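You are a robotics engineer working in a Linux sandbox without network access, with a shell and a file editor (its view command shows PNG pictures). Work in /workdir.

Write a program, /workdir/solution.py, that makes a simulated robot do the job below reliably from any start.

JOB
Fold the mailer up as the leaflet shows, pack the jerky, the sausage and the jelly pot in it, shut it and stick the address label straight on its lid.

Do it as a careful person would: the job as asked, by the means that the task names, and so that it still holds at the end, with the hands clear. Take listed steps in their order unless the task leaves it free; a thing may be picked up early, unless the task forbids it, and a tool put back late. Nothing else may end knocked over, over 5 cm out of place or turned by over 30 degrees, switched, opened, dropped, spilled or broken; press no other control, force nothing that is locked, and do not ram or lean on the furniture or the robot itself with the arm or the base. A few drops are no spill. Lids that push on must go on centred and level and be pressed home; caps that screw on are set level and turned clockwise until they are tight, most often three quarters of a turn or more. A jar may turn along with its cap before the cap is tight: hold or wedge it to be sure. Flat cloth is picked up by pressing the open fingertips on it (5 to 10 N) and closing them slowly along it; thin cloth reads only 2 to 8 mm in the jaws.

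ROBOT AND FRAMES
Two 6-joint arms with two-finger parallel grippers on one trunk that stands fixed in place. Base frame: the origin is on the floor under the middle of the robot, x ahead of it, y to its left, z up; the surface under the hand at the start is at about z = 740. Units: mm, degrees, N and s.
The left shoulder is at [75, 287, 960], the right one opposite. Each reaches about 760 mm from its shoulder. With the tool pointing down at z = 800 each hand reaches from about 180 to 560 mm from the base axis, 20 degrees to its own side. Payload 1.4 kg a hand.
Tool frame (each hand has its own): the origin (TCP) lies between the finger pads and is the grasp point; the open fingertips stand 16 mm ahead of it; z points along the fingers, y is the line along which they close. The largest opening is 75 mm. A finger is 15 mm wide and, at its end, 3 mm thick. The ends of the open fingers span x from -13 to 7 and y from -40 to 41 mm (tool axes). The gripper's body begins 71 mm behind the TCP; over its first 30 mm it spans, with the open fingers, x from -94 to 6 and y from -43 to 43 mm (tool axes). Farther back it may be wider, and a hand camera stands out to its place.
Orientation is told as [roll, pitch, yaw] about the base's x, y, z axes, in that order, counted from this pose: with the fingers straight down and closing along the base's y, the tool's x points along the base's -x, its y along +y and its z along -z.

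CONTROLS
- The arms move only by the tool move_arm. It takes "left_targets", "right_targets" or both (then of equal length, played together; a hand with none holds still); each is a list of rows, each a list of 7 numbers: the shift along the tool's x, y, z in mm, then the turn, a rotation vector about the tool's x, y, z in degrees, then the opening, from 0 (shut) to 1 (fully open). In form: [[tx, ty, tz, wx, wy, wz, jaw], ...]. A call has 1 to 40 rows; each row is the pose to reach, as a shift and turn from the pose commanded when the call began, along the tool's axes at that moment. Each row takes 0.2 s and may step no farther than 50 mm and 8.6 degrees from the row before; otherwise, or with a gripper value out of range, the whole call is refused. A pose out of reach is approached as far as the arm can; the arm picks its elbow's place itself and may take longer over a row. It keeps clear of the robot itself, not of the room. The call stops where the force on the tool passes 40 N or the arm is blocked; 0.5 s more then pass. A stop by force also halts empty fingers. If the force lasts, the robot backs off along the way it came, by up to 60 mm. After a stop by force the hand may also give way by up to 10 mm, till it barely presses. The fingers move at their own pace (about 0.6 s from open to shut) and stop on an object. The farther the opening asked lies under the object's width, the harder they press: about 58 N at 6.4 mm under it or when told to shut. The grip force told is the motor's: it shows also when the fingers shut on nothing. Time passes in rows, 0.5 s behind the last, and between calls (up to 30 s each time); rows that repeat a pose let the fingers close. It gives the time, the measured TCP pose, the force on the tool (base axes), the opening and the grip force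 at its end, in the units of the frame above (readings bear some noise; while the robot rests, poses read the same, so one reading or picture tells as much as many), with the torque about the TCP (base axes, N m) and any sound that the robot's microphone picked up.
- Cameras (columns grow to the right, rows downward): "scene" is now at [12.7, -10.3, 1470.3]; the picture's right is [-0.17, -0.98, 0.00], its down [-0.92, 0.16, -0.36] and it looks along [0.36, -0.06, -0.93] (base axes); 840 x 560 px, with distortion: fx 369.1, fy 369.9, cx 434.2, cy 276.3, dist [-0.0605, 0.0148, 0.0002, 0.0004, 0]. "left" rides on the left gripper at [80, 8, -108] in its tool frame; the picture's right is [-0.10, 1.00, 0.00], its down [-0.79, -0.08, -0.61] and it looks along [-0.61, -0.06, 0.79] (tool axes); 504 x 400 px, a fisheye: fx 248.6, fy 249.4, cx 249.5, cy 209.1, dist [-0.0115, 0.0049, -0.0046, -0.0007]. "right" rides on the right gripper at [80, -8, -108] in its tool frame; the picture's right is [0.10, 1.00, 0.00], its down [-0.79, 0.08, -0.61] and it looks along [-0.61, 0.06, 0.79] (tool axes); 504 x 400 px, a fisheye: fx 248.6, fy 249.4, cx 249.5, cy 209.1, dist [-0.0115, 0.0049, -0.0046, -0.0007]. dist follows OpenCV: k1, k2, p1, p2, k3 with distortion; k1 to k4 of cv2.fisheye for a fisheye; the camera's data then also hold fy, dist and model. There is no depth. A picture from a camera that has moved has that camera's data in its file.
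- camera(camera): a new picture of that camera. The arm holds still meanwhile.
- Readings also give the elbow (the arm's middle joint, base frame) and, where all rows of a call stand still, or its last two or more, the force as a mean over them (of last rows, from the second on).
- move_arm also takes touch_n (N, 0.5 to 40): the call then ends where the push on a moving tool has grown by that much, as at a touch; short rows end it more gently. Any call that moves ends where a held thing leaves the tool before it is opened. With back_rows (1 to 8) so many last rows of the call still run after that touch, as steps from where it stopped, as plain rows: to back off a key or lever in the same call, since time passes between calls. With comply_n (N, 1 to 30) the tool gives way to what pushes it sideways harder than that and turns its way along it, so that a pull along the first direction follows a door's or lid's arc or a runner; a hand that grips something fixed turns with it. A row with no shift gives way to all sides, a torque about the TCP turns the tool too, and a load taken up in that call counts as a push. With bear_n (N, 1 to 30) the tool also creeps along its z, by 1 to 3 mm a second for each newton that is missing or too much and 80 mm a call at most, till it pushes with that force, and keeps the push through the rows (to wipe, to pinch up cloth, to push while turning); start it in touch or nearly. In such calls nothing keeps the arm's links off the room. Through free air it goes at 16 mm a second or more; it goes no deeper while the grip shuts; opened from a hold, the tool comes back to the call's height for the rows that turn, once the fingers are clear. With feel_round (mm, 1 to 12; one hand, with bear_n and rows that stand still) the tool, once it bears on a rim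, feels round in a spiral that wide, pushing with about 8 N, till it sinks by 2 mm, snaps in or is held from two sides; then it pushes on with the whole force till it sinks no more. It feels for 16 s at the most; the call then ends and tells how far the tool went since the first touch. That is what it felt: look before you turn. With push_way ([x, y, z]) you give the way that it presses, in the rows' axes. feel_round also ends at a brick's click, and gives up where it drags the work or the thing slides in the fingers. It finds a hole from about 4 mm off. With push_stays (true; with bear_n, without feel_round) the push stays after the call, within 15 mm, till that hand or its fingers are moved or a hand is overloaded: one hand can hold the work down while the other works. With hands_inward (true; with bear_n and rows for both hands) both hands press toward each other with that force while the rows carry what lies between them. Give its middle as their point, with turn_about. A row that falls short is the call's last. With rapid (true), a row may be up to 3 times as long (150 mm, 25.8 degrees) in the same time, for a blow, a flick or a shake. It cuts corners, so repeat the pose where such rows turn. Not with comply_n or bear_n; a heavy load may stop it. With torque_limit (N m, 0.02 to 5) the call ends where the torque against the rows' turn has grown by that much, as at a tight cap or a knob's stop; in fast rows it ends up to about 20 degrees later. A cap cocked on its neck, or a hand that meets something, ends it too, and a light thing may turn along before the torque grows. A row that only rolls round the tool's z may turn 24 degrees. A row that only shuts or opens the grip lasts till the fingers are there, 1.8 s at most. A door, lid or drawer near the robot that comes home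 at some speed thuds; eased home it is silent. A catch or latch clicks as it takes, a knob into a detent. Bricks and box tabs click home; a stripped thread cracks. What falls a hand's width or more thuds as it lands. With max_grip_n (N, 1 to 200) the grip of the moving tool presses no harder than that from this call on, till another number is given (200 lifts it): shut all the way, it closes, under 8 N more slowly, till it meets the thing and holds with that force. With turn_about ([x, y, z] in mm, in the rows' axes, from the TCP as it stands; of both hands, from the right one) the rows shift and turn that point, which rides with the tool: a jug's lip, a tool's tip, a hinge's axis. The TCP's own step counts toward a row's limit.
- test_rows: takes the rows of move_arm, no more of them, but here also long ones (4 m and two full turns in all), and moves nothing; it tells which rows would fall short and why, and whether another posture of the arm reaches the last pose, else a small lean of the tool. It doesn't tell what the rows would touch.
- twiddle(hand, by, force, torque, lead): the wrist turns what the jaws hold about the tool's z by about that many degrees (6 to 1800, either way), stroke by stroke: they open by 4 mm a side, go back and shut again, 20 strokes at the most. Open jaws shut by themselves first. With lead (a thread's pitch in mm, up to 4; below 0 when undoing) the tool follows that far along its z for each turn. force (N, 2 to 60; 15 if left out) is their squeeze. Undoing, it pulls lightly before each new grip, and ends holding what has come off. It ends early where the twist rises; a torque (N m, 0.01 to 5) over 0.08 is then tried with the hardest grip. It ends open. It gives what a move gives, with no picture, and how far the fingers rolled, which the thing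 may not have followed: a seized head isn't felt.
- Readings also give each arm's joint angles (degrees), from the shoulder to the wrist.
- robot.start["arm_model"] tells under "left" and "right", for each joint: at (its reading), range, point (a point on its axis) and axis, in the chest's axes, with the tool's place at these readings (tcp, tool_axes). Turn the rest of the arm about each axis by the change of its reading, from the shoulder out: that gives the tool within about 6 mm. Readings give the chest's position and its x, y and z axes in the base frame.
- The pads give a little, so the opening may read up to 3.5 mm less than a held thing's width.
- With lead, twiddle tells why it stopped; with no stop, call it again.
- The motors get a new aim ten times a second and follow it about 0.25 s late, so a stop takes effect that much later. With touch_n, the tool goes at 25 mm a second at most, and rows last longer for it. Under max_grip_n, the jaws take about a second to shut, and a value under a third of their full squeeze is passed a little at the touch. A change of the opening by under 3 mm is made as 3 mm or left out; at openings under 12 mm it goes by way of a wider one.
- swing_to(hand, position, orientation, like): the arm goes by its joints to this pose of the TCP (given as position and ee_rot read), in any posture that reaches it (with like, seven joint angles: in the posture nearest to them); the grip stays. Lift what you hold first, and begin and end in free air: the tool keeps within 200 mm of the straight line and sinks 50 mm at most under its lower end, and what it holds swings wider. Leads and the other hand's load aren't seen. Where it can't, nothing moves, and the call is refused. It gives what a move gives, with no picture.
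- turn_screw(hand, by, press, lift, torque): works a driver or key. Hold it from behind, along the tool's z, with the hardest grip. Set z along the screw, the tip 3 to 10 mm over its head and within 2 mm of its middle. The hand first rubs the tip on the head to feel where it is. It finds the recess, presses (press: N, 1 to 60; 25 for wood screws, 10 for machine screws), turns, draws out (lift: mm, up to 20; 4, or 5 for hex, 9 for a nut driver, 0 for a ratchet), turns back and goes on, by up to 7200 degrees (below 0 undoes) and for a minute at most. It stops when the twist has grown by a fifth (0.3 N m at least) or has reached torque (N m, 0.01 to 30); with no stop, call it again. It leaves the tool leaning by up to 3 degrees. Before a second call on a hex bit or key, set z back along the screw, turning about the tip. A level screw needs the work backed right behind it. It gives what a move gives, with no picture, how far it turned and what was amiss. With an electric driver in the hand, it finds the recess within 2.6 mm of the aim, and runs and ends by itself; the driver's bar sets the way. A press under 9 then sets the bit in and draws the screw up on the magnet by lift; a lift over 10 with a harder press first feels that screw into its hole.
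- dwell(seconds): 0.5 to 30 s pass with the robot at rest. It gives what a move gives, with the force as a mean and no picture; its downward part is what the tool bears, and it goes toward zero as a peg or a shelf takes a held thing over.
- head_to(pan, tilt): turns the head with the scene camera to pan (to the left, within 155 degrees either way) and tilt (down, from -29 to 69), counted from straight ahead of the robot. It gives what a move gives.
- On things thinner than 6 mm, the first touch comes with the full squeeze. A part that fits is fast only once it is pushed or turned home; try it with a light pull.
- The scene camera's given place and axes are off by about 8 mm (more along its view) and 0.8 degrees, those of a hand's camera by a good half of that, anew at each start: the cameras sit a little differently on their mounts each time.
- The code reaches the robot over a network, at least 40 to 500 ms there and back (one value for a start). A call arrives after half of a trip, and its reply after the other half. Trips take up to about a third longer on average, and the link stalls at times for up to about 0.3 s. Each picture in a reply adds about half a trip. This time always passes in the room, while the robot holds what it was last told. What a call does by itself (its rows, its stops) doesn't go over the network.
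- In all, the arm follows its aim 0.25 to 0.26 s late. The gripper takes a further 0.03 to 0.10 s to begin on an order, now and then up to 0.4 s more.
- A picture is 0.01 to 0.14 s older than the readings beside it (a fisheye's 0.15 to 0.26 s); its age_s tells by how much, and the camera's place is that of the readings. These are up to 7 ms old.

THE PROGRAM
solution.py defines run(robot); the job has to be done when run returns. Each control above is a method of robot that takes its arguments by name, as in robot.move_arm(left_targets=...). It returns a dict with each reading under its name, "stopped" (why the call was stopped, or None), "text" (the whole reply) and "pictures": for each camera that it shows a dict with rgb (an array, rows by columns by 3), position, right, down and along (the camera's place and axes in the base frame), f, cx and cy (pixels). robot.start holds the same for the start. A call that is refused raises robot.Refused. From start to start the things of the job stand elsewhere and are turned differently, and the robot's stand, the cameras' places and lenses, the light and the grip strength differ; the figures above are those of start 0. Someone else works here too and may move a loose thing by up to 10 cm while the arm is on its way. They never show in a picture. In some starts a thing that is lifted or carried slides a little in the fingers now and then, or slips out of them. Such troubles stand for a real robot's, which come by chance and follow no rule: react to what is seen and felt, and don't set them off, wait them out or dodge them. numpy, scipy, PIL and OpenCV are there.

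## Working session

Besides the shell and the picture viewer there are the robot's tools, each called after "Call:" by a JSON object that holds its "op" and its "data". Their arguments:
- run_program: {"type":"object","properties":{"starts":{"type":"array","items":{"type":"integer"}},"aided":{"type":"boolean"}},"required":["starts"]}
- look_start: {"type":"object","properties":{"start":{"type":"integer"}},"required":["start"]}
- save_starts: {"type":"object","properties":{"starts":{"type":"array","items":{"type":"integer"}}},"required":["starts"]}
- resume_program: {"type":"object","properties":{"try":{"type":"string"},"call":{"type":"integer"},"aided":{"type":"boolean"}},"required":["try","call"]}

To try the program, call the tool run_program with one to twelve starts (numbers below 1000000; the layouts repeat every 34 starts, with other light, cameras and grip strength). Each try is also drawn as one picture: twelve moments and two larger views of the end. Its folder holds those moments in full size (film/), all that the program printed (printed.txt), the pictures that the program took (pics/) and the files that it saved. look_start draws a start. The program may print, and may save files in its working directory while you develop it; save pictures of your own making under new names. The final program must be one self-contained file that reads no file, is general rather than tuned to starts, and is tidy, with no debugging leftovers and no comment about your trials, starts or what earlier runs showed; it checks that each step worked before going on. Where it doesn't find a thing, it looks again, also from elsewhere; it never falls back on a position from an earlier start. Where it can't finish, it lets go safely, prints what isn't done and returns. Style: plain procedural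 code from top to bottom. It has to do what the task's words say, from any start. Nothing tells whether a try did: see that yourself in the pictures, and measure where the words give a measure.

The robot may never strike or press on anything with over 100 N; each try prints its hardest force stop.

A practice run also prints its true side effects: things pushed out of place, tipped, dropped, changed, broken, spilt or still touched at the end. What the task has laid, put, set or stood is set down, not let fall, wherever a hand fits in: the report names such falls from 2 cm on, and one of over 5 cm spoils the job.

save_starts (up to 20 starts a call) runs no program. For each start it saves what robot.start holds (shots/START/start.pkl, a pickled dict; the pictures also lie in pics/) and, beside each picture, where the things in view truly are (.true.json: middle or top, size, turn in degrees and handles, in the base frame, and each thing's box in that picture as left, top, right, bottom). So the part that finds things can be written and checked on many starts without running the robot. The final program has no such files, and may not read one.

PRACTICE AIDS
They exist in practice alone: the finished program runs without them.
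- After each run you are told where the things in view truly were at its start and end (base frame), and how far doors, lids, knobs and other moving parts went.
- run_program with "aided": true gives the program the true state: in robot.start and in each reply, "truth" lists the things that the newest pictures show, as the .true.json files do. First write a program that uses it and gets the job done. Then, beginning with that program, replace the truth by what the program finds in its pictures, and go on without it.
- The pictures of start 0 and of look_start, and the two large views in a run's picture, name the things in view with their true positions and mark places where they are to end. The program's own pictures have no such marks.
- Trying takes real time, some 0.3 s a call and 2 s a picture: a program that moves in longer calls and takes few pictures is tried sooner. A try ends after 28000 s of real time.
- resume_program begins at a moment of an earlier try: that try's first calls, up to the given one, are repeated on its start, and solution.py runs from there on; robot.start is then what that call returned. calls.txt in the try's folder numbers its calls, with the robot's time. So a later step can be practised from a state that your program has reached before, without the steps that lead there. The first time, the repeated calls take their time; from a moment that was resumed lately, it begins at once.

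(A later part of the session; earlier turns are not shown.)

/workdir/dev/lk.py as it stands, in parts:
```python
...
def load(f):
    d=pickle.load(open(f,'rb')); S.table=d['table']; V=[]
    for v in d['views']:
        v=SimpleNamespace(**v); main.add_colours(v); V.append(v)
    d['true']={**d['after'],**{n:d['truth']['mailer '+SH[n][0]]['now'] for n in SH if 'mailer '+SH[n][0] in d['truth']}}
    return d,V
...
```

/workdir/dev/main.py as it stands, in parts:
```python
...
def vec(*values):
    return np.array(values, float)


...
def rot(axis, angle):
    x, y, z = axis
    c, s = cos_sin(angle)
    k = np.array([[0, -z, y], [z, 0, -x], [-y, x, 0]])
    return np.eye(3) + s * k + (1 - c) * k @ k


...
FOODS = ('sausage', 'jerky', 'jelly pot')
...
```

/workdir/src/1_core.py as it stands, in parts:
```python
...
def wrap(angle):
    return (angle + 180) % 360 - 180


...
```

```bash
cd /workdir; grep -n "other arm\|robot's body\|STOP\|joint . at" runs/111_*/log.txt | cut -c1-230; sed -n '/== 7/,$p' runs/111_start29/log.txt | cut -c1-220
```

```text
runs/111_start1/log.txt:245:  619 bend_flap:1785 M412,-20,0 y-88 t0 lid=-3 tf=2 l[-12 88 219]g9 STOP stopped in row 3 (left hand): the held thing left the tool; the commanded pose is now the measured one
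runs/111_start12/log.txt:234:  596 bend_flap:1785 M405,-16,0 y-91 t0 lid=-6 tf=6 l[-13 90 219]g8 STOP stopped in row 2 (left hand): the held thing left the tool; the commanded pose is now the measured one
runs/111_start12/log.txt:244:  618 enter_wings:1825 M411,-20,0 y-89 t0 lid=54 rw=107 l[-85 -2 98]g29 r[85 -1 99]g29 STOP stopped in row 3 (right hand): the held thing left the tool; the commanded pose is now the measured one
runs/111_start29/log.txt:142:  376 lock_side:1576 M395,171,0 y-88 t0 r[80 33 25]g20 STOP stopped in row 1 (right hand): the force on the tool passed its limit at 40 N (the readings are from afte
runs/111_start29/log.txt:167:  427 regain_side:1551  r[157 -12 124]g75 right hand out of reach, approached as far as the arm can:row 2 (row 2: the arm would meet the robot's body; short by 5.0 mm and 0.0 degrees)
runs/111_start29/log.txt:168:  429 lock_side:1563  r[154 -10 121]g75 right hand out of reach, approached as far as the arm can:row 2 (row 2: the arm would meet the robot's body; short by 8.0 mm and 3.0 degrees)
runs/111_start29/log.txt:170:  432 lock_side:1567  r[154 -10 119]g72 right hand out of reach, approached as far as the arm can:row 1 (row 1: the arm would meet the robot's body; short by 6.0 mm and 2.0 degrees)
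runs/111_start29/log.txt:171:  436 lock_side:1572  r[136  6 76]g14 right hand out of reach, approached as far as the arm can:row 13 (row 13: the arm would meet the robot's body; short by 7.0 mm and 2.0 degrees)
runs/111_start29/log.txt:172:  439 lock_side:1575  r[136  6 76]g0 right hand out of reach, approached as far as the arm can:row 1 (row 1: the arm would meet the robot's body; short by 5.0 mm and 1.0 degrees)
runs/111_start29/log.txt:173:  442 lock_side:1579  r[136  6 76]g20 right hand out of reach, approached as far as the arm can:row 1 (row 1: the arm would meet the robot's body; short by 8.0 mm and 3.0 degrees)
runs/111_start29/log.txt:174:  445 lock_side:1575  r[136  6 76]g0 right hand out of reach, approached as far as the arm can:row 1 (row 1: the arm would meet the robot's body; short by 5.0 mm and 1.0 degrees)
runs/111_start29/log.txt:175:  448 lock_side:1579  r[136  6 76]g20 right hand out of reach, approached as far as the arm can:row 1 (row 1: the arm would meet the robot's body; short by 9.0 mm and 3.0 degrees)
runs/111_start29/log.txt:176:  451 lock_side:1575  r[136  6 76]g0 right hand out of reach, approached as far as the arm can:row 1 (row 1: the arm would meet the robot's body; short by 5.0 mm and 1.0 degrees)
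runs/111_start29/log.txt:177:  454 lock_side:1579  r[136  6 76]g17 right hand out of reach, approached as far as the arm can:row 1 (row 1: the arm would meet the robot's body; short by 8.0 mm and 3.0 degrees)
runs/111_start29/log.txt:178:  458 fold_side:1620 M343,155,0 y-122 t0 lid=-10 tf=-1 r[360 410 166]g35 right hand out of reach, approached as far as the arm can:row 37 (row 37: joint 6 at its end (1 is at the shoulder); short by 3.
runs/111_start29/log.txt:179:  460 fold_side:1620  r[358 411 165]g35 right hand out of reach, approached as far as the arm can:row 1 (row 1: joint 6 at its end (1 is at the shoulder); short by 15.0 mm and 4.0 degrees)
runs/111_start29/log.txt:191:  493 right_front_:1502 B=83 r[ 57 -113  83]g0 right hand out of reach, approached as far as the arm can:row 5 (row 5: the arm would meet the robot's body; short by 6.0 mm and 0.0 degrees)
runs/111_start29/log.txt:194:  501 regain_side:1551 ri=108 r[158 -11 109]g75 right hand out of reach, approached as far as the arm can:row 3 (row 3: the arm would meet the robot's body; short by 5.0 mm and 0.0 degrees)
runs/111_start29/log.txt:195:  503 lock_side:1563  r[99 10 58]g63 right hand out of reach, approached as far as the arm can:row 16 (row 16: the arm would meet the other arm; short by 7.0 mm and 3.0 degrees)
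runs/111_start29/log.txt:197:  506 lock_side:1567  r[99 9 57]g58 right hand out of reach, approached as far as the arm can:row 1 (row 1: the arm would meet the robot's body; short by 3.0 mm and 0.0 degrees)
runs/111_start29/log.txt:199:  509 lock_side:1567  r[100 10 58]g33 right hand out of reach, approached as far as the arm can:row 1 (row 1: the arm would meet the robot's body; short by 5.0 mm and 1.0 degrees)
runs/111_start29/log.txt:200:  513 lock_side:1572  r[100 10 58]g33 right hand out of reach, approached as far as the arm can:row 1 (row 1: the arm would meet the robot's body; short by 5.0 mm and 2.0 degrees)
runs/111_start29/log.txt:201:  516 lock_side:1575  r[100 10 58]g34 right hand out of reach, approached as far as the arm can:row 1 (row 1: the arm would meet the robot's body; short by 5.0 mm and 1.0 degrees)
runs/111_start29/log.txt:202:  519 lock_side:1579  r[101 10 58]g33 right hand out of reach, approached as far as the arm can:row 1 (row 1: the arm would meet the robot's body; short by 7.0 mm and 3.0 degrees)
runs/111_start29/log.txt:203:  522 lock_side:1575  r[100 10 58]g34 right hand out of reach, approached as far as the arm can:row 1 (row 1: the arm would meet the robot's body; short by 4.0 mm and 0.0 degrees)
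runs/111_start29/log.txt:205:  525 lock_side:1579  r[101 10 58]g33 right hand out of reach, approached as far as the arm can:row 1 (row 1: the arm would meet the robot's body; short by 5.0 mm and 3.0 degrees)
runs/111_start29/log.txt:206:  528 lock_side:1575  r[101 10 58]g34 right hand out of reach, approached as far as the arm can:row 1 (row 1: the arm would meet the robot's body; short by 5.0 mm and 0.0 degrees)
runs/111_start29/log.txt:207:  531 lock_side:1579  r[101 10 58]g33 right hand out of reach, approached as far as the arm can:row 1 (row 1: the arm would meet the robot's body; short by 5.0 mm and 3.0 degrees)
runs/111_start29/log.txt:215:  548 hold_down:1235 ri=106 l[-70 -54 127]g75 left hand out of reach, approached as far as the arm can:row 19 (row 19: the arm would meet the robot's body; short by 9.0 mm and 3.0 degrees)
runs/111_start29/log.txt:216:  552 hold_down:1235  l[-60 -23 128]g75 left hand out of reach, approached as far as the arm can:row 4 (row 4: the arm would meet the robot's body; short by 18.0 mm and 3.0 degrees)
runs/111_start29/log.txt:217:  554 realign:336   STOP stopped (left hand): the arm was blocked (hand on the robot's body); the commanded pose is now the measur
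runs/111_start29/log.txt:218:  555 hold_down:1237  l[-61 -22 127]g75 left hand out of reach, approached as far as the arm can:row 1 (row 1: the arm would meet the robot's body; short by 18.0 mm and 0.0 degrees)
runs/111_start29/log.txt:219:  557 hold_down:1238  l[-61 -23 127]g75 left hand out of reach, approached as far as the arm can:row 1 (row 1: the arm would meet the robot's body; short by 8.0 mm and 0.0 degrees)
runs/111_start30/log.txt:282:  688 take_label:2010  r[ 409 -296 135]g45 right hand out of reach, approached as far as the arm can:row 2 (row 2: the arm would meet the robot's body; short by 12.0 mm and 0.0 degrees)
runs/111_start5/log.txt:239:  711 bend_flap:1785 M421,-17,0 y-102 t0 lid=-8 tf=12 l[-12 90 222]g8 STOP stopped in row 2 (left hand): the held thing left the tool; the commanded pose is now the measured one
runs/111_start7/log.txt:248:  618 bend_flap:1785 M422,-10,0 y-95 t0 lid=-8 tf=7 l[-13 94 229]g8 STOP stopped in row 2 (left hand): the held thing left the tool; the commanded pose is now the measured one
runs/111_start7/log.txt:258:  640 enter_wings:1825 M447,-17,0 y-93 t0 lid=57 lw=118 l[-84 -4 96]g26 r[87 -4 95]g28 STOP stopped in row 3 (left hand): the held thing left the tool; the commanded pose is now the measured one
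runs/111_start9/log.txt:232:  589 bend_flap:1785 M427,55,0 y-98 t0 lid=-8 tf=7 l[-10 93 220]g8 STOP stopped in row 2 (left hand): the held thing left the tool; the commanded pose is now the measured one
== 7 locking the right side call 328 t616 real 920
  346 hook:1307 ro=5 rt=3 ri=3 r[243 -5 21]g0
  347 hook:1308 ro=-0 rt=1 ri=1 r[258 -10 20]g0
  360 hook:1313 ro=6 rt=5 ri=4 r[241 -6 24]g0
  361 hook:1314 ro=13 rt=9 ri=9 r[232 -5 52]g0
  362 raise_side:1513 ro=86 rt=7 ri=6 r[101 -7 124]g0
  365 LOOK raise_side:1515 d0.011 0.6s err -11.9,1.3,0.2 B=79/83 lid=-4/-10 rfe=85/89 ro=85/86 rt=2/6 ri=12/6
  366 roll_over:1536 rfe=90 ro=90 r[120  4 109]g75
  367 roll_over:1537 rt=85 ri=23 r[87 -7 63]g72
  368 lock_side:1563 B=86 rt=98 ri=60 r[91 21 28]g29
  369 release_floo:1447 M385,155,0 y-87 t0 lid=-11 l[-58 -18 111]g0
  370 lock_side:1567 M388,154,0 y-87 t0 ri=62 r[91 27 21]g29
  371 lock_side:1568 M398,171,3 y-91 t1 rt=67 ri=113 r[85 30 22]g8
  372 lock_side:1571 M398,168,0 y-91 t0 rt=70 ri=106 r[86 30 21]g13
  373 lock_side:1572 M398,168,3 y-90 t2 r[86 31 23]g13
  375 lock_side:1575 M396,169,2 y-89 t2 r[84 26 17]g12
  376 lock_side:1576 M395,171,0 y-88 t0 r[80 33 25]g20 STOP stopped in row 1 (right hand): the force on the tool passed its limit at 40 N (the readings are from afte
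  378 lock_side:1579 B=84 r[84 30 23]g14
  379 lock_side:1574 ri=108 r[85 31 23]g11
  380 lock_side:1575 M397,170,1 y-89 t0 r[85 25 16]g11
  381 lock_side:1576 M397,169,6 y-89 t3 r[85 25 16]g20
  382 lock_side:1579 M402,165,0 y-93 t0 r[91 31 24]g14
  383 lock_side:1574 ri=109 r[92 31 23]g11
  385 lock_side:1576 M402,165,3 y-92 t1 r[87 25 16]g19
  386 lock_side:1579 M401,165,0 y-92 t0 r[90 30 23]g13
  387 lock_side:1580 M400,156,0 y-91 t0 r[92 33 24]g35
  397 LOOK fold_side:1623 d0.001 0.7s err -11.0,-0.6,0.3 lid=-12/-12 ro=99/90 rt=93/70 ri=92/109
  402 LOOK fold_side:1627 d0.001 1.3s err -10.9,-0.8,0.3 ro=100/90 rt=82/70 ri=70/109
  409 right_back_w:1487 lid=-8 r[105 105 136]g0
  410 right_back_w:1487 lid=-6 r[105 97 145]g0
  411 right_back_w:1487 B=88 lid=-4 rw=3 r[106 86 149]g0
  412 right_back_w:1487 B=90 r[105 76 150]g0
  413 right_back_w:1487 lid=-1 rw=6 r[105 67 151]g0
  414 right_back_w:1487 lid=3 rw=8 r[105 59 150]g0
  416 right_back_w:1487 M398,155,0 y-92 t0 r[106 54 151]g0
  418 right_back_w:1489 lid=-7 rw=1 r[178 116 136]g0
  420 right_front_:1501 M356,174,0 y-125 t0 lid=-0 tf=-4 rw=20 r[ 87 -41 135]g0
  421 right_front_:1502 M354,177,0 y-127 t0 rw=12 r[ 85 -41 51]g0
  422 right_front_:1503 M341,179,0 y-134 t0 lid=-5 rw=15 r[ 97 -85 92]g0
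  425 LOOK right_walls:1593 d0.003 2.1s err -13.6,2.9,-0.4 F=106/86 B=93/91 lid=-9/-5 tf=-0/-4 rw=1/16 ro=96/90 rt=82/69 ri=70/109
  426 regain_side:1550 rw=18 r[159 -11 133]g75
  427 regain_side:1551  r[157 -12 124]g75 right hand out of reach, approached as far as the arm can:row 2 (row 2: the arm would meet the robot's body; short by 5.0 mm and 0.0 degrees)
  429 lock_side:1563  r[154 -10 121]g75 right hand out of reach, approached as far as the arm can:row 2 (row 2: the arm would meet the robot's body; short by 8.0 mm and 3.0 degrees)
  431 release_floo:1447 M338,179,0 y-134 t0 F=83 lid=-7 l[-54 -10 110]g0
  432 lock_side:1567  r[154 -10 119]g72 right hand out of reach, approached as far as the arm can:row 1 (row 1: the arm would meet the robot's body; short by 6.0 mm and 2.0 degrees)
  436 lock_side:1572  r[136  6 76]g14 right hand out of reach, approached as far as the arm can:row 13 (row 13: the arm would meet the robot's body; short by 7.0 mm and 2.0 degrees)
  439 lock_side:1575  r[136  6 76]g0 right hand out of reach, approached as far as the arm can:row 1 (row 1: the arm would meet the robot's body; short by 5.0 mm and 1.0 degrees)
  442 lock_side:1579  r[136  6 76]g20 right hand out of reach, approached as far as the arm can:row 1 (row 1: the arm would meet the robot's body; short by 8.0 mm and 3.0 degrees)
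  445 lock_side:1575  r[136  6 76]g0 right hand out of reach, approached as far as the arm can:row 1 (row 1: the arm would meet the robot's body; short by 5.0 mm and 1.0 degrees)
  448 lock_side:1579  r[136  6 76]g20 right hand out of reach, approached as far as the arm can:row 1 (row 1: the arm would meet the robot's body; short by 9.0 mm and 3.0 degrees)
  451 lock_side:1575  r[136  6 76]g0 right hand out of reach, approached as far as the arm can:row 1 (row 1: the arm would meet the robot's body; short by 5.0 mm and 1.0 degrees)
  454 lock_side:1579  r[136  6 76]g17 right hand out of reach, approached as far as the arm can:row 1 (row 1: the arm would meet the robot's body; short by 8.0 mm and 3.0 degrees)
  458 fold_side:1620 M343,155,0 y-122 t0 lid=-10 tf=-1 r[360 410 166]g35 right hand out of reach, approached as far as the arm can:row 37 (row 37: joint 6 at its end (1 is at the shoulder); short by 3.0 mm and 1.0 degree
  460 fold_side:1620  r[358 411 165]g35 right hand out of reach, approached as far as the arm can:row 1 (row 1: joint 6 at its end (1 is at the shoulder); short by 15.0 mm and 4.0 degrees)
  469 LOOK fold_side:1623 d0.001 0.7s err -12.0,0.7,-0.3 F=86/83 B=96/91 lid=-18/-10 rw=2/18 ro=96/90 rt=93/70 ri=93/108
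  474 LOOK fold_side:1627 d0.000 1.4s err -12.0,0.7,-0.3 F=85/83 B=97/91 lid=-18/-10 lw=-3/-0 rw=3/18 ro=96/90 rt=68/70 ri=70/108
  479 right_back_w:1485 rw=13 r[180 108 181]g0
  482 right_back_w:1487 lid=-8 rw=16 r[105 75 148]g0
  483 right_back_w:1487 lid=-4 r[105 70 150]g0
  484 right_back_w:1487 lid=-1 r[104 64 149]g0
  485 right_back_w:1487 lid=3 rw=18 r[105 58 152]g0
  487 right_back_w:1487 rw=26 r[106 55 150]g0
  488 right_back_w:1487 rw=38 r[107 50 146]g0
  490 right_back_w:1489 lid=-6 rw=19 r[180 115 138]g0
  492 right_front_:1501 M336,159,0 y-127 t0 rw=75 r[ 86 -103 108]g0
  493 right_front_:1502 B=83 r[ 57 -113  83]g0 right hand out of reach, approached as far as the arm can:row 5 (row 5: the arm would meet the robot's body; short by 6.0 mm and 0.0 degrees)
  496 seen rw=51
  498 LOOK right_walls:1593 d0.001 0.7s err -8.7,0.1,-0.3 F=80/83 B=87/83 lid=-3/-6 rw=3/51 ro=96/90 ri=70/108
  501 regain_side:1551 ri=108 r[158 -11 109]g75 right hand out of reach, approached as far as the arm can:row 3 (row 3: the arm would meet the robot's body; short by 5.0 mm and 0.0 degrees)
  503 lock_side:1563  r[99 10 58]g63 right hand out of reach, approached as far as the arm can:row 16 (row 16: the arm would meet the other arm; short by 7.0 mm and 3.0 degrees)
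  505 release_floo:1447 M326,165,0 y-125 t0 lid=1 l[-56 -20 111]g0
  506 lock_side:1567  r[99 9 57]g58 right hand out of reach, approached as far as the arm can:row 1 (row 1: the arm would meet the robot's body; short by 3.0 mm and 0.0 degrees)
  508 lock_side:1568 M365,142,6 y-144 t4 rw=67 r[100 10 58]g33
  509 lock_side:1567  r[100 10 58]g33 right hand out of reach, approached as far as the arm can:row 1 (row 1: the arm would meet the robot's body; short by 5.0 mm and 1.0 degrees)
  513 lock_side:1572  r[100 10 58]g33 right hand out of reach, approached as far as the arm can:row 1 (row 1: the arm would meet the robot's body; short by 5.0 mm and 2.0 degrees)
  516 lock_side:1575  r[100 10 58]g34 right hand out of reach, approached as far as the arm can:row 1 (row 1: the arm would meet the robot's body; short by 5.0 mm and 1.0 degrees)
  519 lock_side:1579  r[101 10 58]g33 right hand out of reach, approached as far as the arm can:row 1 (row 1: the arm would meet the robot's body; short by 7.0 mm and 3.0 degrees)
  522 lock_side:1575  r[100 10 58]g34 right hand out of reach, approached as far as the arm can:row 1 (row 1: the arm would meet the robot's body; short by 4.0 mm and 0.0 degrees)
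  523 lock_side:1575 M365,140,5 y-145 t3 l[-56 -19 111]g0
  525 lock_side:1579  r[101 10 58]g33 right hand out of reach, approached as far as the arm can:row 1 (row 1: the arm would meet the robot's body; short by 5.0 mm and 3.0 degrees)
  528 lock_side:1575  r[101 10 58]g34 right hand out of reach, approached as far as the arm can:row 1 (row 1: the arm would meet the robot's body; short by 5.0 mm and 0.0 degrees)
  531 lock_side:1579  r[101 10 58]g33 right hand out of reach, approached as far as the arm can:row 1 (row 1: the arm would meet the robot's body; short by 5.0 mm and 3.0 degrees)
  533 lock_side:1580 M369,137,3 y-146 t1 r[100 13 60]g34
  534 lock_side:1581 M383,124,85 y-147 t0 r[101 31 143]g34
  535 fold_side:1620 M297,-309,78 y-41 t17 lid=-2 rw=60 r[368 368 186]g75
  536 realign:336 M274,-298,101 y-45 t11 rw=65 
  542 LOOK fold_side:1623 d0.659 4.1s err -152.8,641.7,144.2 F=88/83 B=88/83 lid=25/-2 rw=3/65 rt=90/70 ri=90/107
  543 seen M272,-297,99 y-45 t11
  547 LOOK fold_side:1627 d0.000 4.2s err -262.8,520.7,124.2 F=86/83 B=89/83 lid=23/-2 rw=3/64 ro=50/90 rt=40/70 ri=70/107
  548 hold_down:1235 ri=106 l[-70 -54 127]g75 left hand out of reach, approached as far as the arm can:row 19 (row 19: the arm would meet the robot's body; short by 9.0 mm and 3.0 degrees)
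  552 hold_down:1235  l[-60 -23 128]g75 left hand out of reach, approached as far as the arm can:row 4 (row 4: the arm would meet the robot's body; short by 18.0 mm and 3.0 degrees)
  554 realign:336   STOP stopped (left hand): the arm was blocked (hand on the robot's body); the commanded pose is now the measur
  555 hold_down:1237  l[-61 -22 127]g75 left hand out of reach, approached as far as the arm can:row 1 (row 1: the arm would meet the robot's body; short by 18.0 mm and 0.0 degrees)
  557 hold_down:1238  l[-61 -23 127]g75 left hand out of reach, approached as far as the arm can:row 1 (row 1: the arm would meet the robot's body; short by 8.0 mm and 0.0 degrees)
FAILURE the left hand did not get down to the floor of the mailer
```

```bash
cd /workdir; sed -n '/== 15/,$p' runs/111_start30/log.txt | cut -c1-220; echo; sed -n '/== 11/,/== 12/p' runs/111_start7/log.txt | cut -c1-200
```

```text
== 15 shutting the lid call 610 t1278 real 1918
  613 enter_wings:1820 lid=-7 lw=105 rw=106 l[-78 58 142]g50 r[ 76 55 142]g50
  614 enter_wings:1822 M438,-31,0 y-99 t0 lid=44 lw=107 rw=104 l[-80  1 103]g42 r[ 81  0 103]g41
  615 enter_wings:1825 M436,-31,0 y-99 t0 lid=57 lw=110 l[-86 -4 94]g28 r[86 -4 95]g28
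  617 enter_wings:1827 B=91 lid=38 lw=88 rw=88 l[-159  11 143]g60 r[159 11 143]g60
  624 LOOK look_at_lid:1729 d0.000 2.1s err -8.8,-1.8,1.2 lid=42/38 tf=53/56 lt=90/95 li=90/85 rw=83/88
  630 tuck_flap:1859 tf=62 l[ 57 -24 162]g75
  631 tuck_flap:1859 lid=39 tf=70 l[ 55 -24 151]g75
  632 tuck_flap:1859 tf=74 l[ 55 -23 146]g75
  633 tuck_flap:1859 tf=90 l[ 55 -16 131]g75
  634 tuck_flap:1859 lid=42 tf=96 l[ 56 -15 128]g65
  635 tuck_flap:1859 lid=48 tf=102 l[ 55 -18 119]g60
  636 tuck_flap:1859 lid=50 tf=107 l[ 54 -18 117]g57
  637 tuck_flap:1859 lid=52 tf=114 l[ 54 -17 114]g53
  638 tuck_flap:1859 tf=119 l[ 56 -15 109]g53
  640 tuck_flap:1859 tf=122 l[ 57 -16 105]g53
  641 tuck_flap:1859 lid=56 l[ 57 -18 101]g53
  643 tuck_flap:1859 tf=118 l[ 58 -22 102]g53
  644 tuck_flap:1859 lid=61 tf=113 l[ 58 -26 98]g53
  645 tuck_flap:1859 lid=68 tf=105 l[ 58 -31 93]g54
  646 tuck_flap:1859 M434,-30,0 y-99 t0 lid=72 tf=103 l[ 56 -34 88]g62
  647 tuck_flap:1859 lid=78 tf=100 l[ 55 -41 80]g73
  648 tuck_flap:1864 lid=82 tf=96 lw=89 l[ 54 -40 72]g72
  658 LOOK look_at_lid:1729 d0.000 2.4s err -7.7,-0.5,0.5 lid=87/82 tf=126/96 lw=68/89 lt=90/95 li=90/85 rw=93/89
== 16 sticking the label on call 658 t1410 real 2098
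  660 push_mailer_:1925 B=89 l[ 3 -42 33]g70
  665 LOOK push_mailer_:1929 d0.000 0.1s err 41.1,4.6,10.7 lid=91/84 tf=89/95 lt=90/95 li=90/85
  666 find label scene 0.87 err [-7. -2.] 0
  675 slide_feeder:1999 addre240,-361,75 y-102 t0 label281,-369,37 y-102 t0 r[ 281 -195  21]g70
  676 slide_feeder:1999 addre239,-370,75 y-101 t0 label279,-378,37 y-101 t0 r[ 289 -198  22]g70
  677 slide_feeder:1999 addre237,-381,75 y-101 t0 label277,-389,37 y-101 t0 r[ 299 -203  21]g70
  678 slide_feeder:1999 addre234,-393,75 y-101 t0 label275,-401,38 y-101 t0 r[ 310 -208  22]g70
  679 slide_feeder:1999 addre232,-403,75 y-101 t0 label272,-411,37 y-101 t0 r[ 321 -210  22]g70
  680 slide_feeder:1999 addre230,-415,75 y-101 t0 label270,-423,38 y-101 t0 r[ 332 -213  23]g70
  681 slide_feeder:1999 addre227,-427,75 y-101 t0 label267,-435,38 y-101 t0 r[ 343 -218  22]g70
  682 slide_feeder:1999 addre225,-437,75 y-101 t0 label265,-446,38 y-101 t0 r[ 353 -218  22]g70
  683 slide_feeder:1999 addre223,-448,75 y-102 t0 label263,-457,37 y-102 t0 r[ 363 -224  22]g70
  686 find label scene 0.74 err [-6.9 -1. ] 0
  688 take_label:2010  r[ 409 -296 135]g45 right hand out of reach, approached as far as the arm can:row 2 (row 2: the arm would meet the robot's body; short by 12.0 mm and 0.0 degrees)
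  691 find label right 0.68 err [-3.9  2. ] 0
  692 take_label:2020 addre223,-449,78 y-102 t3 r[ 410 -271  78]g45
  693 take_label:2021 addre233,-452,139 y-102 t49 r[ 411 -270 156]g0
  694 held_label:2027 addre494,-56,146 y-89 t22 r[ 26 -8 157]g0
  695 realign:336 addre484,-55,140 y-89 t22 
  held (45, 45, 1) (np.float64(0.0), np.float64(-3.9999999999999987))
  697 lay_label:2053 addre486,-49,108 y-89 t46 r[ 20 -10 125]g0
  698 lay_label:2054 addre488,-50,92 y-89 t24 r[ 20 -16 101]g0
  700 lay_label:2058 addre488,-51,92 y-89 t37 l[20 20 83]g0
  702 lay_label:2060 addre486,-51,90 y-88 t26 r[ 24 -26 108]g16
  704 lay_label:2062 B=91 addre481,-51,81 y-88 t8 r[ 21 -54 141]g16
  710 stick_label:2084 addre478,-52,80 y-88 t7 l[ 28 -22 88]g0
  720 stick_label:2084 addre474,-53,80 y-89 t7 l[27 -7 87]g40
  735 slide_feeder:1999 label264,-452,38 y-102 t0 r[ 480 -240  19]g70
  736 slide_feeder:1999 label265,-446,37 y-102 t0 r[ 473 -240  20]g70
  737 slide_feeder:1999 label267,-439,37 y-102 t0 r[ 466 -237  22]g70
  738 slide_feeder:1999 label269,-428,37 y-102 t0 r[ 455 -237  21]g70
  739 slide_feeder:1999 label272,-417,38 y-102 t0 r[ 444 -232  22]g70
  740 slide_feeder:1999 label275,-402,37 y-102 t0 r[ 429 -232  23]g70
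  741 slide_feeder:1999 label276,-394,38 y-102 t0 r[ 421 -229  21]g70
  742 slide_feeder:1999 label278,-385,37 y-102 t0 r[ 412 -225  23]g70
  743 slide_feeder:1999 label281,-372,38 y-102 t0 r[ 399 -227  22]g70
  744 slide_feeder:1999 label283,-362,38 y-102 t0 r[ 390 -220  22]g70
  751 LOOK stick_label:2090 d0.000 0.2s err 31.5,3.2,9.3 lid=91/82 tf=89/97 lt=90/95 li=90/85
  751 find label scene 0.83 err [-0.4 -1.8] 1

== 11 packing the jerky call 557 t1016 real 1578
  560 find jerky left 0.77 err [ 1. -6.] -0
  564 pick:1049 jerky288,362,56 y-91 t0 l[-360 -148  53]g52
  565 put_in:1660 jerky358,212,124 y108 t1 l[-223 -70 121]g52
  566 put_in:1660 jerky364,178,131 y87 t1 l[-190 -60 129]g52
  567 put_in:1663 jerky397,-17,57 y86 t1 l[ 2 -12 56]g52
  568 put_in:1666 jerky396,-17,42 y86 t6 l[ 2 -13 37]g53
  569 put_in:1668 jerky389,-14,13 y87 t0 l[ 1 -12 36]g61
  576 LOOK lies_in_mail:1678 d0.000 0.1s err -3.9,-4.2,-0.5 lt=90/95 li=90/85
  576 find jerky scene None
== 12 packing the jelly pot call 576 t1061 real 1631
```

```bash
cd /workdir; for s in 3 7 9 12 1 33 16; do echo "--- $s"; grep "lock_side\|release_floo\|roll_over" runs/111_start$s/log.txt | cut -c1-150 | sed 's/lock_side:15/L/'; done | head -150
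```

```text
--- 3
  375 roll_over:1536 ro=90 r[122 -2 103]g75
  376 roll_over:1537 rt=83 ri=26 r[ 89 -11 62]g72
  377 L63 rt=95 ri=64 r[90 20 28]g29
  378 release_floo:1447 M380,-21,0 y-89 t0 F=85 B=85 l[-60 -18 110]g0
  379 L67 M383,-23,0 y-88 t0 ri=66 r[91 27 19]g29
  380 L68 M390,-12,2 y-91 t1 rt=71 ri=110 r[89 30 19]g8
  381 L71 M390,-13,0 y-91 t0 r[91 28 17]g15
  383 L74 M393,-14,1 y-92 t0 r[93 38 24]g8
  384 L75 F=88 B=87 rt=82 ri=98 r[93 35 20]g9 heard:click, click
  385 L76 M393,-14,7 y-91 t4 rt=93 ri=87 r[93 34 19]g20
  386 L80 M390,-26,0 y-91 t0 r[94 33 23]g34
  387 L81 lid=-6 r[ 95 33 113]g34
  477 roll_over:1536 lbe=90 lo=90 l[-118  2 106]g75
  478 roll_over:1537 lo=89 lt=98 li=12 l[-88 -9 61]g72
  479 L63 lo=90 lt=99 li=58 l[-89 21 28]g29
  480 release_floo:1447 M382,-31,0 y-92 t0 r[ 62 -18 113]g0
  481 L67 M387,-28,0 y-93 t0 li=62 l[-86 28 19]g29
  482 L68 M393,-39,2 y-91 t1 lt=75 li=105 l[-85 32 20]g8
  483 L71 M393,-38,0 y-91 t0 lt=80 li=99 l[-86 32 19]g14
  484 L72 M393,-35,0 y-91 t0 B=89 lt=86 li=94 l[-89 36 21]g14 heard:click, click
  487 L76 M393,-34,7 y-91 t4 lt=94 li=86 l[-90 33 17]g20
  488 L80 M390,-21,1 y-91 t0 l[-93 35 22]g34
--- 7
  414 roll_over:1536 ro=90 r[122  0 104]g75
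  415 roll_over:1537 rt=86 ri=23 r[ 89 -10 62]g72
  416 L63 rt=97 ri=62 r[91 20 27]g28
  417 release_floo:1447 M382,-10,0 y-87 t0 B=86 l[-61 -21 112]g0
  418 L67 M386,-11,0 y-86 t0 ri=64 r[90 29 20]g28
  419 L68 M398,5,5 y-90 t2 lid=-6 rfe=90 rt=67 ri=113 r[85 34 22]g8
  420 L71 M398,1,0 y-90 t0 rt=71 ri=104 r[86 34 21]g14
  424 L76 M397,0,3 y-89 t1 r[86 32 18]g20
  425 L79 M397,-1,0 y-89 t0 r[88 37 23]g14
  426 L74 rt=69 ri=108 r[88 37 23]g11
  428 L76 M397,-1,4 y-89 t2 r[87 33 19]g20
  429 L79 M397,-1,0 y-89 t0 r[88 37 23]g13
  430 L74 ri=110 r[89 37 23]g9
  431 L75 M397,-1,2 y-89 t1 rt=81 ri=100 r[90 33 18]g9 heard:click, click
  432 L76 M397,-1,10 y-89 t5 B=87 rt=92 ri=88 r[90 32 17]g20
  433 L80 M394,-17,0 y-89 t0 r[94 32 23]g34
  517 roll_over:1536 lbe=90 lo=90 l[-122  0 104]g75
  518 roll_over:1537 lt=98 li=12 l[-90 -9 61]g72
  519 L63 lfe=91 li=57 l[-91 21 28]g29
  520 release_floo:1447 M385,-22,0 y-91 t0 r[ 62 -20 111]g0
  521 L67 M390,-18,0 y-91 t0 lfe=90 li=62 l[-89 28 18]g29
  522 L68 M394,-30,2 y-90 t1 lt=77 li=103 l[-87 30 19]g8
  523 L71 M394,-28,0 y-90 t0 B=89 lt=80 li=99 l[-91 27 14]g15 heard:click, click
  524 L72 lt=85 li=94 l[-91 37 21]g15
  525 L74 M396,-27,0 y-89 t0 l[-91 36 21]g9
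  526 L75 lt=86 l[-91 33 18]g9
  527 L76 M395,-26,8 y-90 t4 lt=95 li=85 l[-92 33 17]g20
  528 L80 M392,-11,1 y-90 t0 l[-95 35 23]g35
--- 9
  365 roll_over:1536 rfe=90 ro=90 r[120  3 110]g75
  366 roll_over:1537 rt=95 ri=18 r[90 -5 62]g72
  367 L63 rt=99 ri=61 r[92 21 29]g28
  368 release_floo:1447 M383,178,0 y-87 t0 rbe=91 l[-55 -22 108]g0
  369 L67 M387,181,0 y-87 t0 r[88 27 26]g28
  370 L68 M395,193,2 y-90 t1 rt=71 ri=109 r[86 30 26]g8
  371 L71 M395,192,0 y-90 t0 r[86 29 26]g14
  372 L72 M396,190,0 y-90 t0 r[90 36 28]g15
  374 L75 B=87 rbe=90 rt=82 ri=99 r[92 34 21]g9 heard:click, click
  375 L76 M396,189,9 y-90 t5 rt=95 ri=86 r[91 34 21]g20
  376 L80 M394,178,1 y-89 t0 r[95 36 27]g35
  481 roll_over:1536 lo=90 l[-119  0 104]g75
  482 roll_over:1537 lbe=89 lo=87 lt=94 li=13 l[-85 -11 61]g72
  483 L63 lo=90 lt=99 li=58 l[-88 19 27]g29
  484 release_floo:1447 M386,41,0 y-90 t0 r[ 61 -17 112]g0
  485 L67 M391,43,0 y-91 t0 li=62 l[-86 28 19]g29
  486 L68 M397,31,2 y-90 t1 lt=77 li=103 l[-84 32 20]g8
  487 L71 M397,32,0 y-90 t0 lt=80 li=100 l[-84 32 20]g15
  488 L72 M397,36,0 y-90 t0 lt=88 li=92 l[-88 34 18]g15 heard:click, click
  489 L74 B=89 l[-88 34 19]g9
  491 L76 M398,36,8 y-89 t4 lt=95 li=85 l[-89 31 15]g20
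  492 L80 M393,50,1 y-90 t0 l[-93 32 21]g36
--- 12
  387 roll_over:1536 ro=90 r[120  3 106]g75
  388 roll_over:1537 rt=82 ri=29 r[89 -9 63]g72
  389 L63 B=85 rt=94 ri=64 r[89 22 27]g31
  390 release_floo:1447 M379,40,0 y-90 t0 F=85 l[-61 -16 111]g0
  391 L67 M382,39,0 y-90 t0 ri=66 r[90 28 19]g30
  392 L68 M386,49,1 y-92 t0 B=84 lid=-9 rt=70 ri=110 r[89 29 19]g9
  396 L75 F=87 B=87 rt=82 ri=99 r[91 35 21]g9 heard:click, click
  397 L76 M386,47,7 y-91 t4 rt=94 ri=86 r[90 35 20]g20
  398 L80 M383,31,0 y-91 t0 r[93 35 23]g35
  496 roll_over:1536 lo=90 l[-121  0 104]g75
  497 roll_over:1537 lt=99 li=12 l[-89 -11 60]g72
  498 L63 li=59 l[-90 21 29]g28
  499 release_floo:1447 M374,-31,0 y-91 t0 r[ 60 -18 113]g0
  500 L67 M378,-29,0 y-91 t0 li=62 l[-88 28 20]g28
  501 L68 M384,-40,3 y-90 t1 lt=77 li=104 l[-86 31 21]g9
  502 L71 M384,-38,0 y-90 t0 lt=80 li=99 l[-88 30 20]g14
  503 L72 M385,-35,0 y-90 t0 B=89 lt=89 li=90 l[-92 37 21]g14 heard:click, click
  506 L76 M385,-35,7 y-89 t4 lt=94 li=86 l[-92 34 18]g20
  507 L80 M383,-20,1 y-89 t0 l[-96 34 22]g36
--- 1
  394 roll_over:1536 rfe=90 ro=90 r[122  0 102]g75
  395 roll_over:1537 rt=60 ri=54 r[ 91 -12 62]g72
  396 L63 B=83 rbe=91 rt=80 ri=80 r[92 19 26]g29
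  397 release_floo:1447 M392,-24,0 y-89 t0 F=83 l[-57 -21 110]g0
  398 L67 M395,-25,0 y-88 t0 ri=83 r[92 28 18]g29
  399 L68 M399,-16,1 y-90 t0 lid=-5 rt=70 ri=111 r[92 28 17]g8
  400 L71 M399,-19,0 y-90 t0 ri=105 r[90 27 16]g15
  401 L72 ri=108 r[90 36 24]g12
  402 L74 M399,-17,0 y-89 t0 ri=110 r[92 36 24]g10
  404 L76 M399,-18,5 y-89 t2 r[89 33 20]g20
  405 L79 M399,-17,0 y-89 t0 r[90 37 25]g14
  407 L75 rt=73 ri=108 r[90 33 20]g9
  408 L76 M400,-16,5 y-90 t3 rt=79 ri=100 r[88 33 19]g20
  409 L79 M399,-16,1 y-89 t0 F=88 B=87 r[90 38 24]g14 heard:click, click
  410 L74 M400,-14,1 y-90 t0 r[90 38 24]g9
  412 L76 M400,-15,7 y-90 t4 rt=86 ri=93 r[89 33 18]g20
  413 L80 M395,-27,0 y-87 t0 r[94 35 23]g35
  499 roll_over:1536 lo=90 l[-121  2 105]g75
  500 roll_over:1537 lo=88 lt=98 li=12 l[-90 -9 61]g72
  501 L63 lo=90 li=59 l[-90 20 28]g28
  502 release_floo:1447 M386,-28,0 y-88 t0 lfe=90 r[ 58 -19 110]g0
  503 L67 M389,-27,0 y-88 t0 li=61 l[-89 27 19]g30
  504 L68 M395,-40,3 y-87 t1 lt=78 li=102 l[-86 29 19]g9
  505 L71 M394,-38,0 y-88 t0 B=89 lt=80 li=99 l[-88 28 17]g14 heard:click, click
  506 L72 M395,-36,0 y-88 t0 lt=87 li=93 l[-88 35 21]g14
  509 L76 M395,-36,9 y-88 t5 lt=95 li=85 l[-89 31 16]g20
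  510 L80 M392,-20,1 y-87 t0 l[-96 34 22]g36
--- 33
  359 roll_over:1536 ro=90 r[120  3 107]g75
  360 roll_over:1537 rt=60 ri=51 r[88 -9 63]g72
  361 L63 B=83 rbe=90 rt=82 ri=78 r[92 20 27]g28
  362 release_floo:1447 M376,94,0 y-88 t0 F=83 l[-62 -16 111]g0
  363 L67 M381,95,0 y-87 t0 ri=81 r[90 29 20]g28
  364 L68 M386,104,1 y-90 t0 rt=70 ri=110 r[90 29 20]g8
  365 L71 ri=107 r[90 29 19]g15
  366 L72 M387,101,0 y-90 t0 r[92 38 23]g15
  367 L74 ri=111 r[92 37 23]g9
  368 L75 ri=109 r[93 34 19]g9
  369 L76 M386,101,3 y-90 t1 r[90 35 20]g20
  370 L79 M385,101,0 y-89 t0 r[90 36 23]g14
  371 L74 ri=111 r[91 36 23]g9
  372 L75 rt=72 ri=108 r[93 33 19]g9
  373 L76 M386,102,7 y-90 t4 rt=79 ri=101 r[92 33 19]g20
  374 L79 M386,101,0 y-90 t0 F=87 B=87 rt=80 ri=99 r[92 35 22]g14 heard:click, click
  377 L76 M386,100,3 y-91 t1 rt=87 ri=93 r[92 32 17]g20
  378 L80 M383,90,0 y-90 t0 r[96 33 22]g36
  379 L81 lid=-9 r[ 94 33 112]g36
  480 roll_over:1536 lo=90 l[-121  0 104]g75
  481 roll_over:1537 lt=98 li=12 l[-90 -9 60]g72
  482 L63 li=57 l[-89 21 28]g30
  483 release_floo:1447 M373,-24,0 y-91 t0 lfe=90 li=59 r[ 61 -19 113]g0
  484 L67 M379,-20,0 y-91 t0 li=61 l[-90 28 19]g30
  485 L68 M385,-33,3 y-89 t1 lt=75 li=106 l[-88 30 19]g8
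  486 L71 M385,-31,0 y-89 t0 lt=80 li=100 l[-91 27 15]g14
```

```bash
cd /workdir/dev; cat > t46.py <<'E'
from clr import *
import pickle,glob,re
for run in sorted(glob.glob('/workdir/runs/%s_*'%sys.argv[1])):
    log=open(run+'/log.txt').read(); m=re.search(r'== 10 .* call (\d+)',log)
    if not m: continue
    o=run[-8:]; last={}
    for f in sorted(glob.glob(run+'/look*.pkl')):
        n=int(f[-8:-4])
        if n<=int(m[1]): continue
        T=pickle.load(open(f,'rb'))['truth']; M=T['mailer']; s=''
        for name in FOODS:
            t=T[name]; p=(vec(*t['centre'])-M['centre'])@rot(Z,M['yaw'])
            if np.abs(p[:2]).max()<110 and tuple(t['centre'])!=last.get(name): s+=f" {name[:3]}{p[0]:.0f},{p[1]:.0f},{p[2]:.0f}"+(f" y{wrap(2*(t['yaw']-M['yaw']))/2:.0f}" if name!='jelly pot' else f" t{t['tilt']:.0f}")
            last[name]=tuple(t['centre'])
        if s: o+=f' |{n}'+s
    print(o)
E
python t46.py 111; python t46.py 109
```

```text
1_start1 |539 sau3,37,19 y-1 |557 sau1,41,20 y0 jer4,-14,12 y-1 |595 jer4,-13,12 y-1 jel5,-13,41 t0 |616 sau1,42,20 y0 jer4,-13,12 y0 jel5,-12,41 t0 |636 sau1,39,20 y0 jer4,-15,12 y0 jel4,-15,41 t0 |650 sau1,39,20 y0 jer4,-15,12 y0 jel4,-15,41 t0 |684 jer4,-15,12 y0 jel5,-14,41 t0
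_start12 |536 sau-4,35,20 y2 |554 sau-5,41,20 y0 jer1,-13,12 y0 |572 jel3,-12,41 t0 |593 sau-4,41,20 y0 jer1,-13,12 y0 jel3,-12,41 t0 |613 sau-4,36,20 y-1 jer1,-19,12 y0 jel3,-18,41 t0 |630 sau-4,36,20 y-1 jer1,-19,12 y0 jel3,-18,41 t0 |664 jer-0,-19,12 y-1 jel3,-18,41 t0
_start16 |597 sau-2,32,20 y0 |628 sau-1,41,20 y0 jer2,-14,12 y0 |646 jel0,-12,41 t0 |667 sau-1,41,20 y0 jer1,-15,12 y0 jel0,-12,41 t0 |683 sau-1,41,20 y0 jer1,-15,12 y0 jel-0,-13,41 t0 |697 sau-1,41,20 y0 jer1,-15,12 y0 jel-0,-12,41 t0 |731 jer1,-16,12 y0 jel0,-13,41 t0
_start19 |546 sau2,25,19 y0 |564 sau3,29,20 y0 jer6,-18,12 y-1 |598 jel5,-14,41 t0 |619 sau2,29,20 y0 jer5,-18,12 y-1 jel4,-14,41 t0 |635 sau3,27,20 y-1 jer5,-20,12 y-2 jel4,-16,41 t0 |649 sau3,27,20 y-1 jer4,-20,12 y-2 jel4,-15,41 t0 |683 jer5,-20,12 y-2 jel5,-16,41 t0
_start25 |519 sau7,30,20 y-2 |550 sau8,41,20 y0 jer4,-14,12 y0 |568 jel1,-13,41 t0 |589 sau8,41,20 y0 jer5,-14,12 y0 jel2,-13,41 t0 |605 sau8,38,20 y1 jer5,-17,12 y0 jel2,-17,41 t0 |619 sau9,38,20 y0 jer5,-17,12 y0 jel2,-16,41 t0 |654 jer5,-17,12 y0 jel2,-15,41 t0
1_start3 |517 sau6,33,20 y-1 |535 sau4,41,20 y0 jer1,-14,12 y0 |553 jel2,-14,41 t0 |574 sau4,41,20 y0 jer1,-14,12 y1 jel2,-14,41 t0 |590 sau4,40,20 y0 jer1,-15,12 y1 jel2,-16,41 t0 |604 sau4,41,20 y0 jer1,-15,12 y0 jel2,-15,41 t0 |639 jer2,-16,12 y0 jel3,-16,41 t0
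_start30 |537 sau2,14,19 y0 |555 sau1,25,20 y0 jer10,-7,28 y0 |573 sau1,26,20 y1 jer9,-28,12 y2 jel4,-15,41 t0 |594 sau1,25,20 y1 jer10,-29,12 y2 jel4,-15,41 t0 |610 sau1,25,20 y-3 jer9,-31,12 y2 jel4,-18,41 t0 |624 sau0,24,20 y-3 jer10,-31,12 y2 jel5,-17,41 t0 |658 jer9,-30,12 y1 jel4,-17,41 t0
_start33 |533 sau1,32,20 y1 |551 sau-1,41,20 y0 jer6,-14,12 y2 |569 jel5,-12,41 t0 |590 sau0,41,20 y0 jer6,-13,12 y1 jel5,-12,41 t0 |606 sau-1,40,20 y0 jer6,-15,12 y2 jel4,-14,41 t0 |620 sau-1,41,20 y0 jer6,-14,12 y2 jel5,-12,41 t0 |656 jer7,-14,12 y1 jel5,-12,41 t0
1_start5 |651 sau-1,14,19 y1 |669 sau-4,10,19 y3 jer5,-22,27 y1 |687 jer5,-21,28 y1 jel3,-14,73 t0 |708 sau-4,9,20 y3 jer4,-23,28 y1 jel4,-14,73 t0 |728 sau-4,3,20 y2 jer5,-26,28 y1 jel2,34,49 t136 |742 sau-3,2,20 y2 jer5,-27,28 y2 jel2,31,50 t137 |776 sau-3,-6,20 y1 jer5,-35,28 y1
1_start7 |557 sau9,19,19 y0 |576 sau8,23,20 y0 jer6,-25,12 y1 |594 sau8,24,20 y0 jel3,-17,41 t0 |615 sau7,24,20 y1 jer6,-25,12 y2 jel3,-17,41 t0 |635 sau9,21,20 y0 jer5,-28,12 y1 jel4,-20,41 t0 |652 sau8,21,20 y0 jer5,-27,12 y1 jel4,-20,41 t0 |686 jer5,-28,12 y1 jel3,-20,41 t0
1_start9 |521 sau1,22,19 y1 |547 sau1,24,20 y0 jer4,-22,12 y0 |565 jel4,-16,41 t0 |586 sau0,24,20 y0 jer4,-22,12 y0 jel5,-16,41 t0 |606 sau1,19,20 y0 jer3,-28,12 y0 jel4,-22,41 t0 |620 sau1,20,20 y0 jer4,-27,12 y0 jel4,-21,41 t0
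9_start0 |541 sau7,37,19 y-2 |559 sau5,41,20 y0 jer0,-12,12 y1 |577 jel1,-9,41 t0 |598 sau5,41,20 y0 jer0,-12,12 y1 jel1,-9,41 t0 |618 sau6,39,20 y0 jer0,-14,12 y0 jel2,-12,41 t0 |632 sau6,39,20 y-1 jer0,-14,12 y0 jel1,-12,41 t0 |666 jer1,-14,12 y0 jel3,-11,41 t0
_start10 |558 sau-3,30,19 y2 |576 sau-3,41,20 y0 jer1,-15,12 y1 |594 jel2,-12,41 t0 |615 sau-3,41,20 y0 jer-0,-15,12 y1 jel2,-12,41 t0 |631 sau-3,41,20 y0 jer-0,-16,12 y1 jel1,-13,41 t0 |645 sau-2,40,20 y0 jer-0,-16,12 y1 jel2,-13,41 t0 |679 jer-0,-15,12 y1 jel2,-12,41 t0
_start12 |550 sau-9,40,20 y-2 |568 sau-10,40,20 y0 jer1,-11,12 y0 |586 jel3,-12,41 t0 |607 sau-10,40,20 y1 jer1,-11,12 y0 jel3,-12,41 t0 |623 sau-9,36,20 y1 jer2,-15,12 y0 jel4,-16,41 t0 |637 sau-9,37,20 y1 jer1,-14,12 y-1 jel3,-15,41 t0
_start18 |574 sau1,19,19 y0 |592 sau1,33,20 y0 jer5,-7,25 y0 |630 sau1,41,19 y0 jer6,-8,11 y0 jel-1,-14,40 t0 |652 sau1,41,19 y0 jer5,-9,11 y0 jel-1,-14,40 t0 |668 sau-1,36,19 y-1 jer2,-14,11 y-1 jel-5,-20,40 t0 |682 sau0,36,19 y-1 jer3,-13,11 y-1 jel-4,-19,40 t0 |716 jer2,-13,12 y-1 jel-4,-19,41 t0
9_start2 |551 sau5,40,19 y-1 |572 sau4,41,19 y0 jer1,-10,11 y0 |590 jel4,-12,40 t0 |611 sau4,42,20 y0 jer2,-10,12 y0 jel4,-12,41 t0 |627 sau4,37,20 y0 jer2,-15,12 y0 jel4,-17,41 t0 |641 sau3,37,20 y0 jer1,-14,12 y0 jel3,-16,41 t0 |676 jer1,-14,12 y0 jel5,-16,41 t0
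_start25 |516 sau1,34,20 y-2 |547 sau1,39,20 y0 jer5,-11,12 y-1 |565 sau1,39,20 y0 jer5,-12,12 y0 jel-2,-10,41 t0 |586 sau1,39,20 y0 jer5,-10,12 y-1 jel-2,-10,41 t0 |606 sau1,36,20 y0 jer5,-16,12 y-1 jel-1,-15,41 t0 |620 sau1,37,20 y0 jer4,-15,12 y-1 jel-3,-14,41 t0
_start30 |677 jel41,108,22 t90
_start31 |583 sau-12,30,19 y12 |601 sau-13,41,20 y0 jer2,-14,12 y2 |619 jel-1,-12,41 t0 |640 sau-12,41,20 y0 jer2,-14,12 y2 jel-1,-12,41 t0 |660 sau-12,40,20 y0 jer3,-15,12 y2 jel-1,-13,41 t0 |674 sau-12,39,20 y0 jer3,-15,12 y2 jel-2,-13,41 t0 |709 jer2,-15,12 y2 jel-1,-13,41 t0
9_start7 |619 jel1,86,18 t0
9_start9 |553 jer56,81,52 y-54
```

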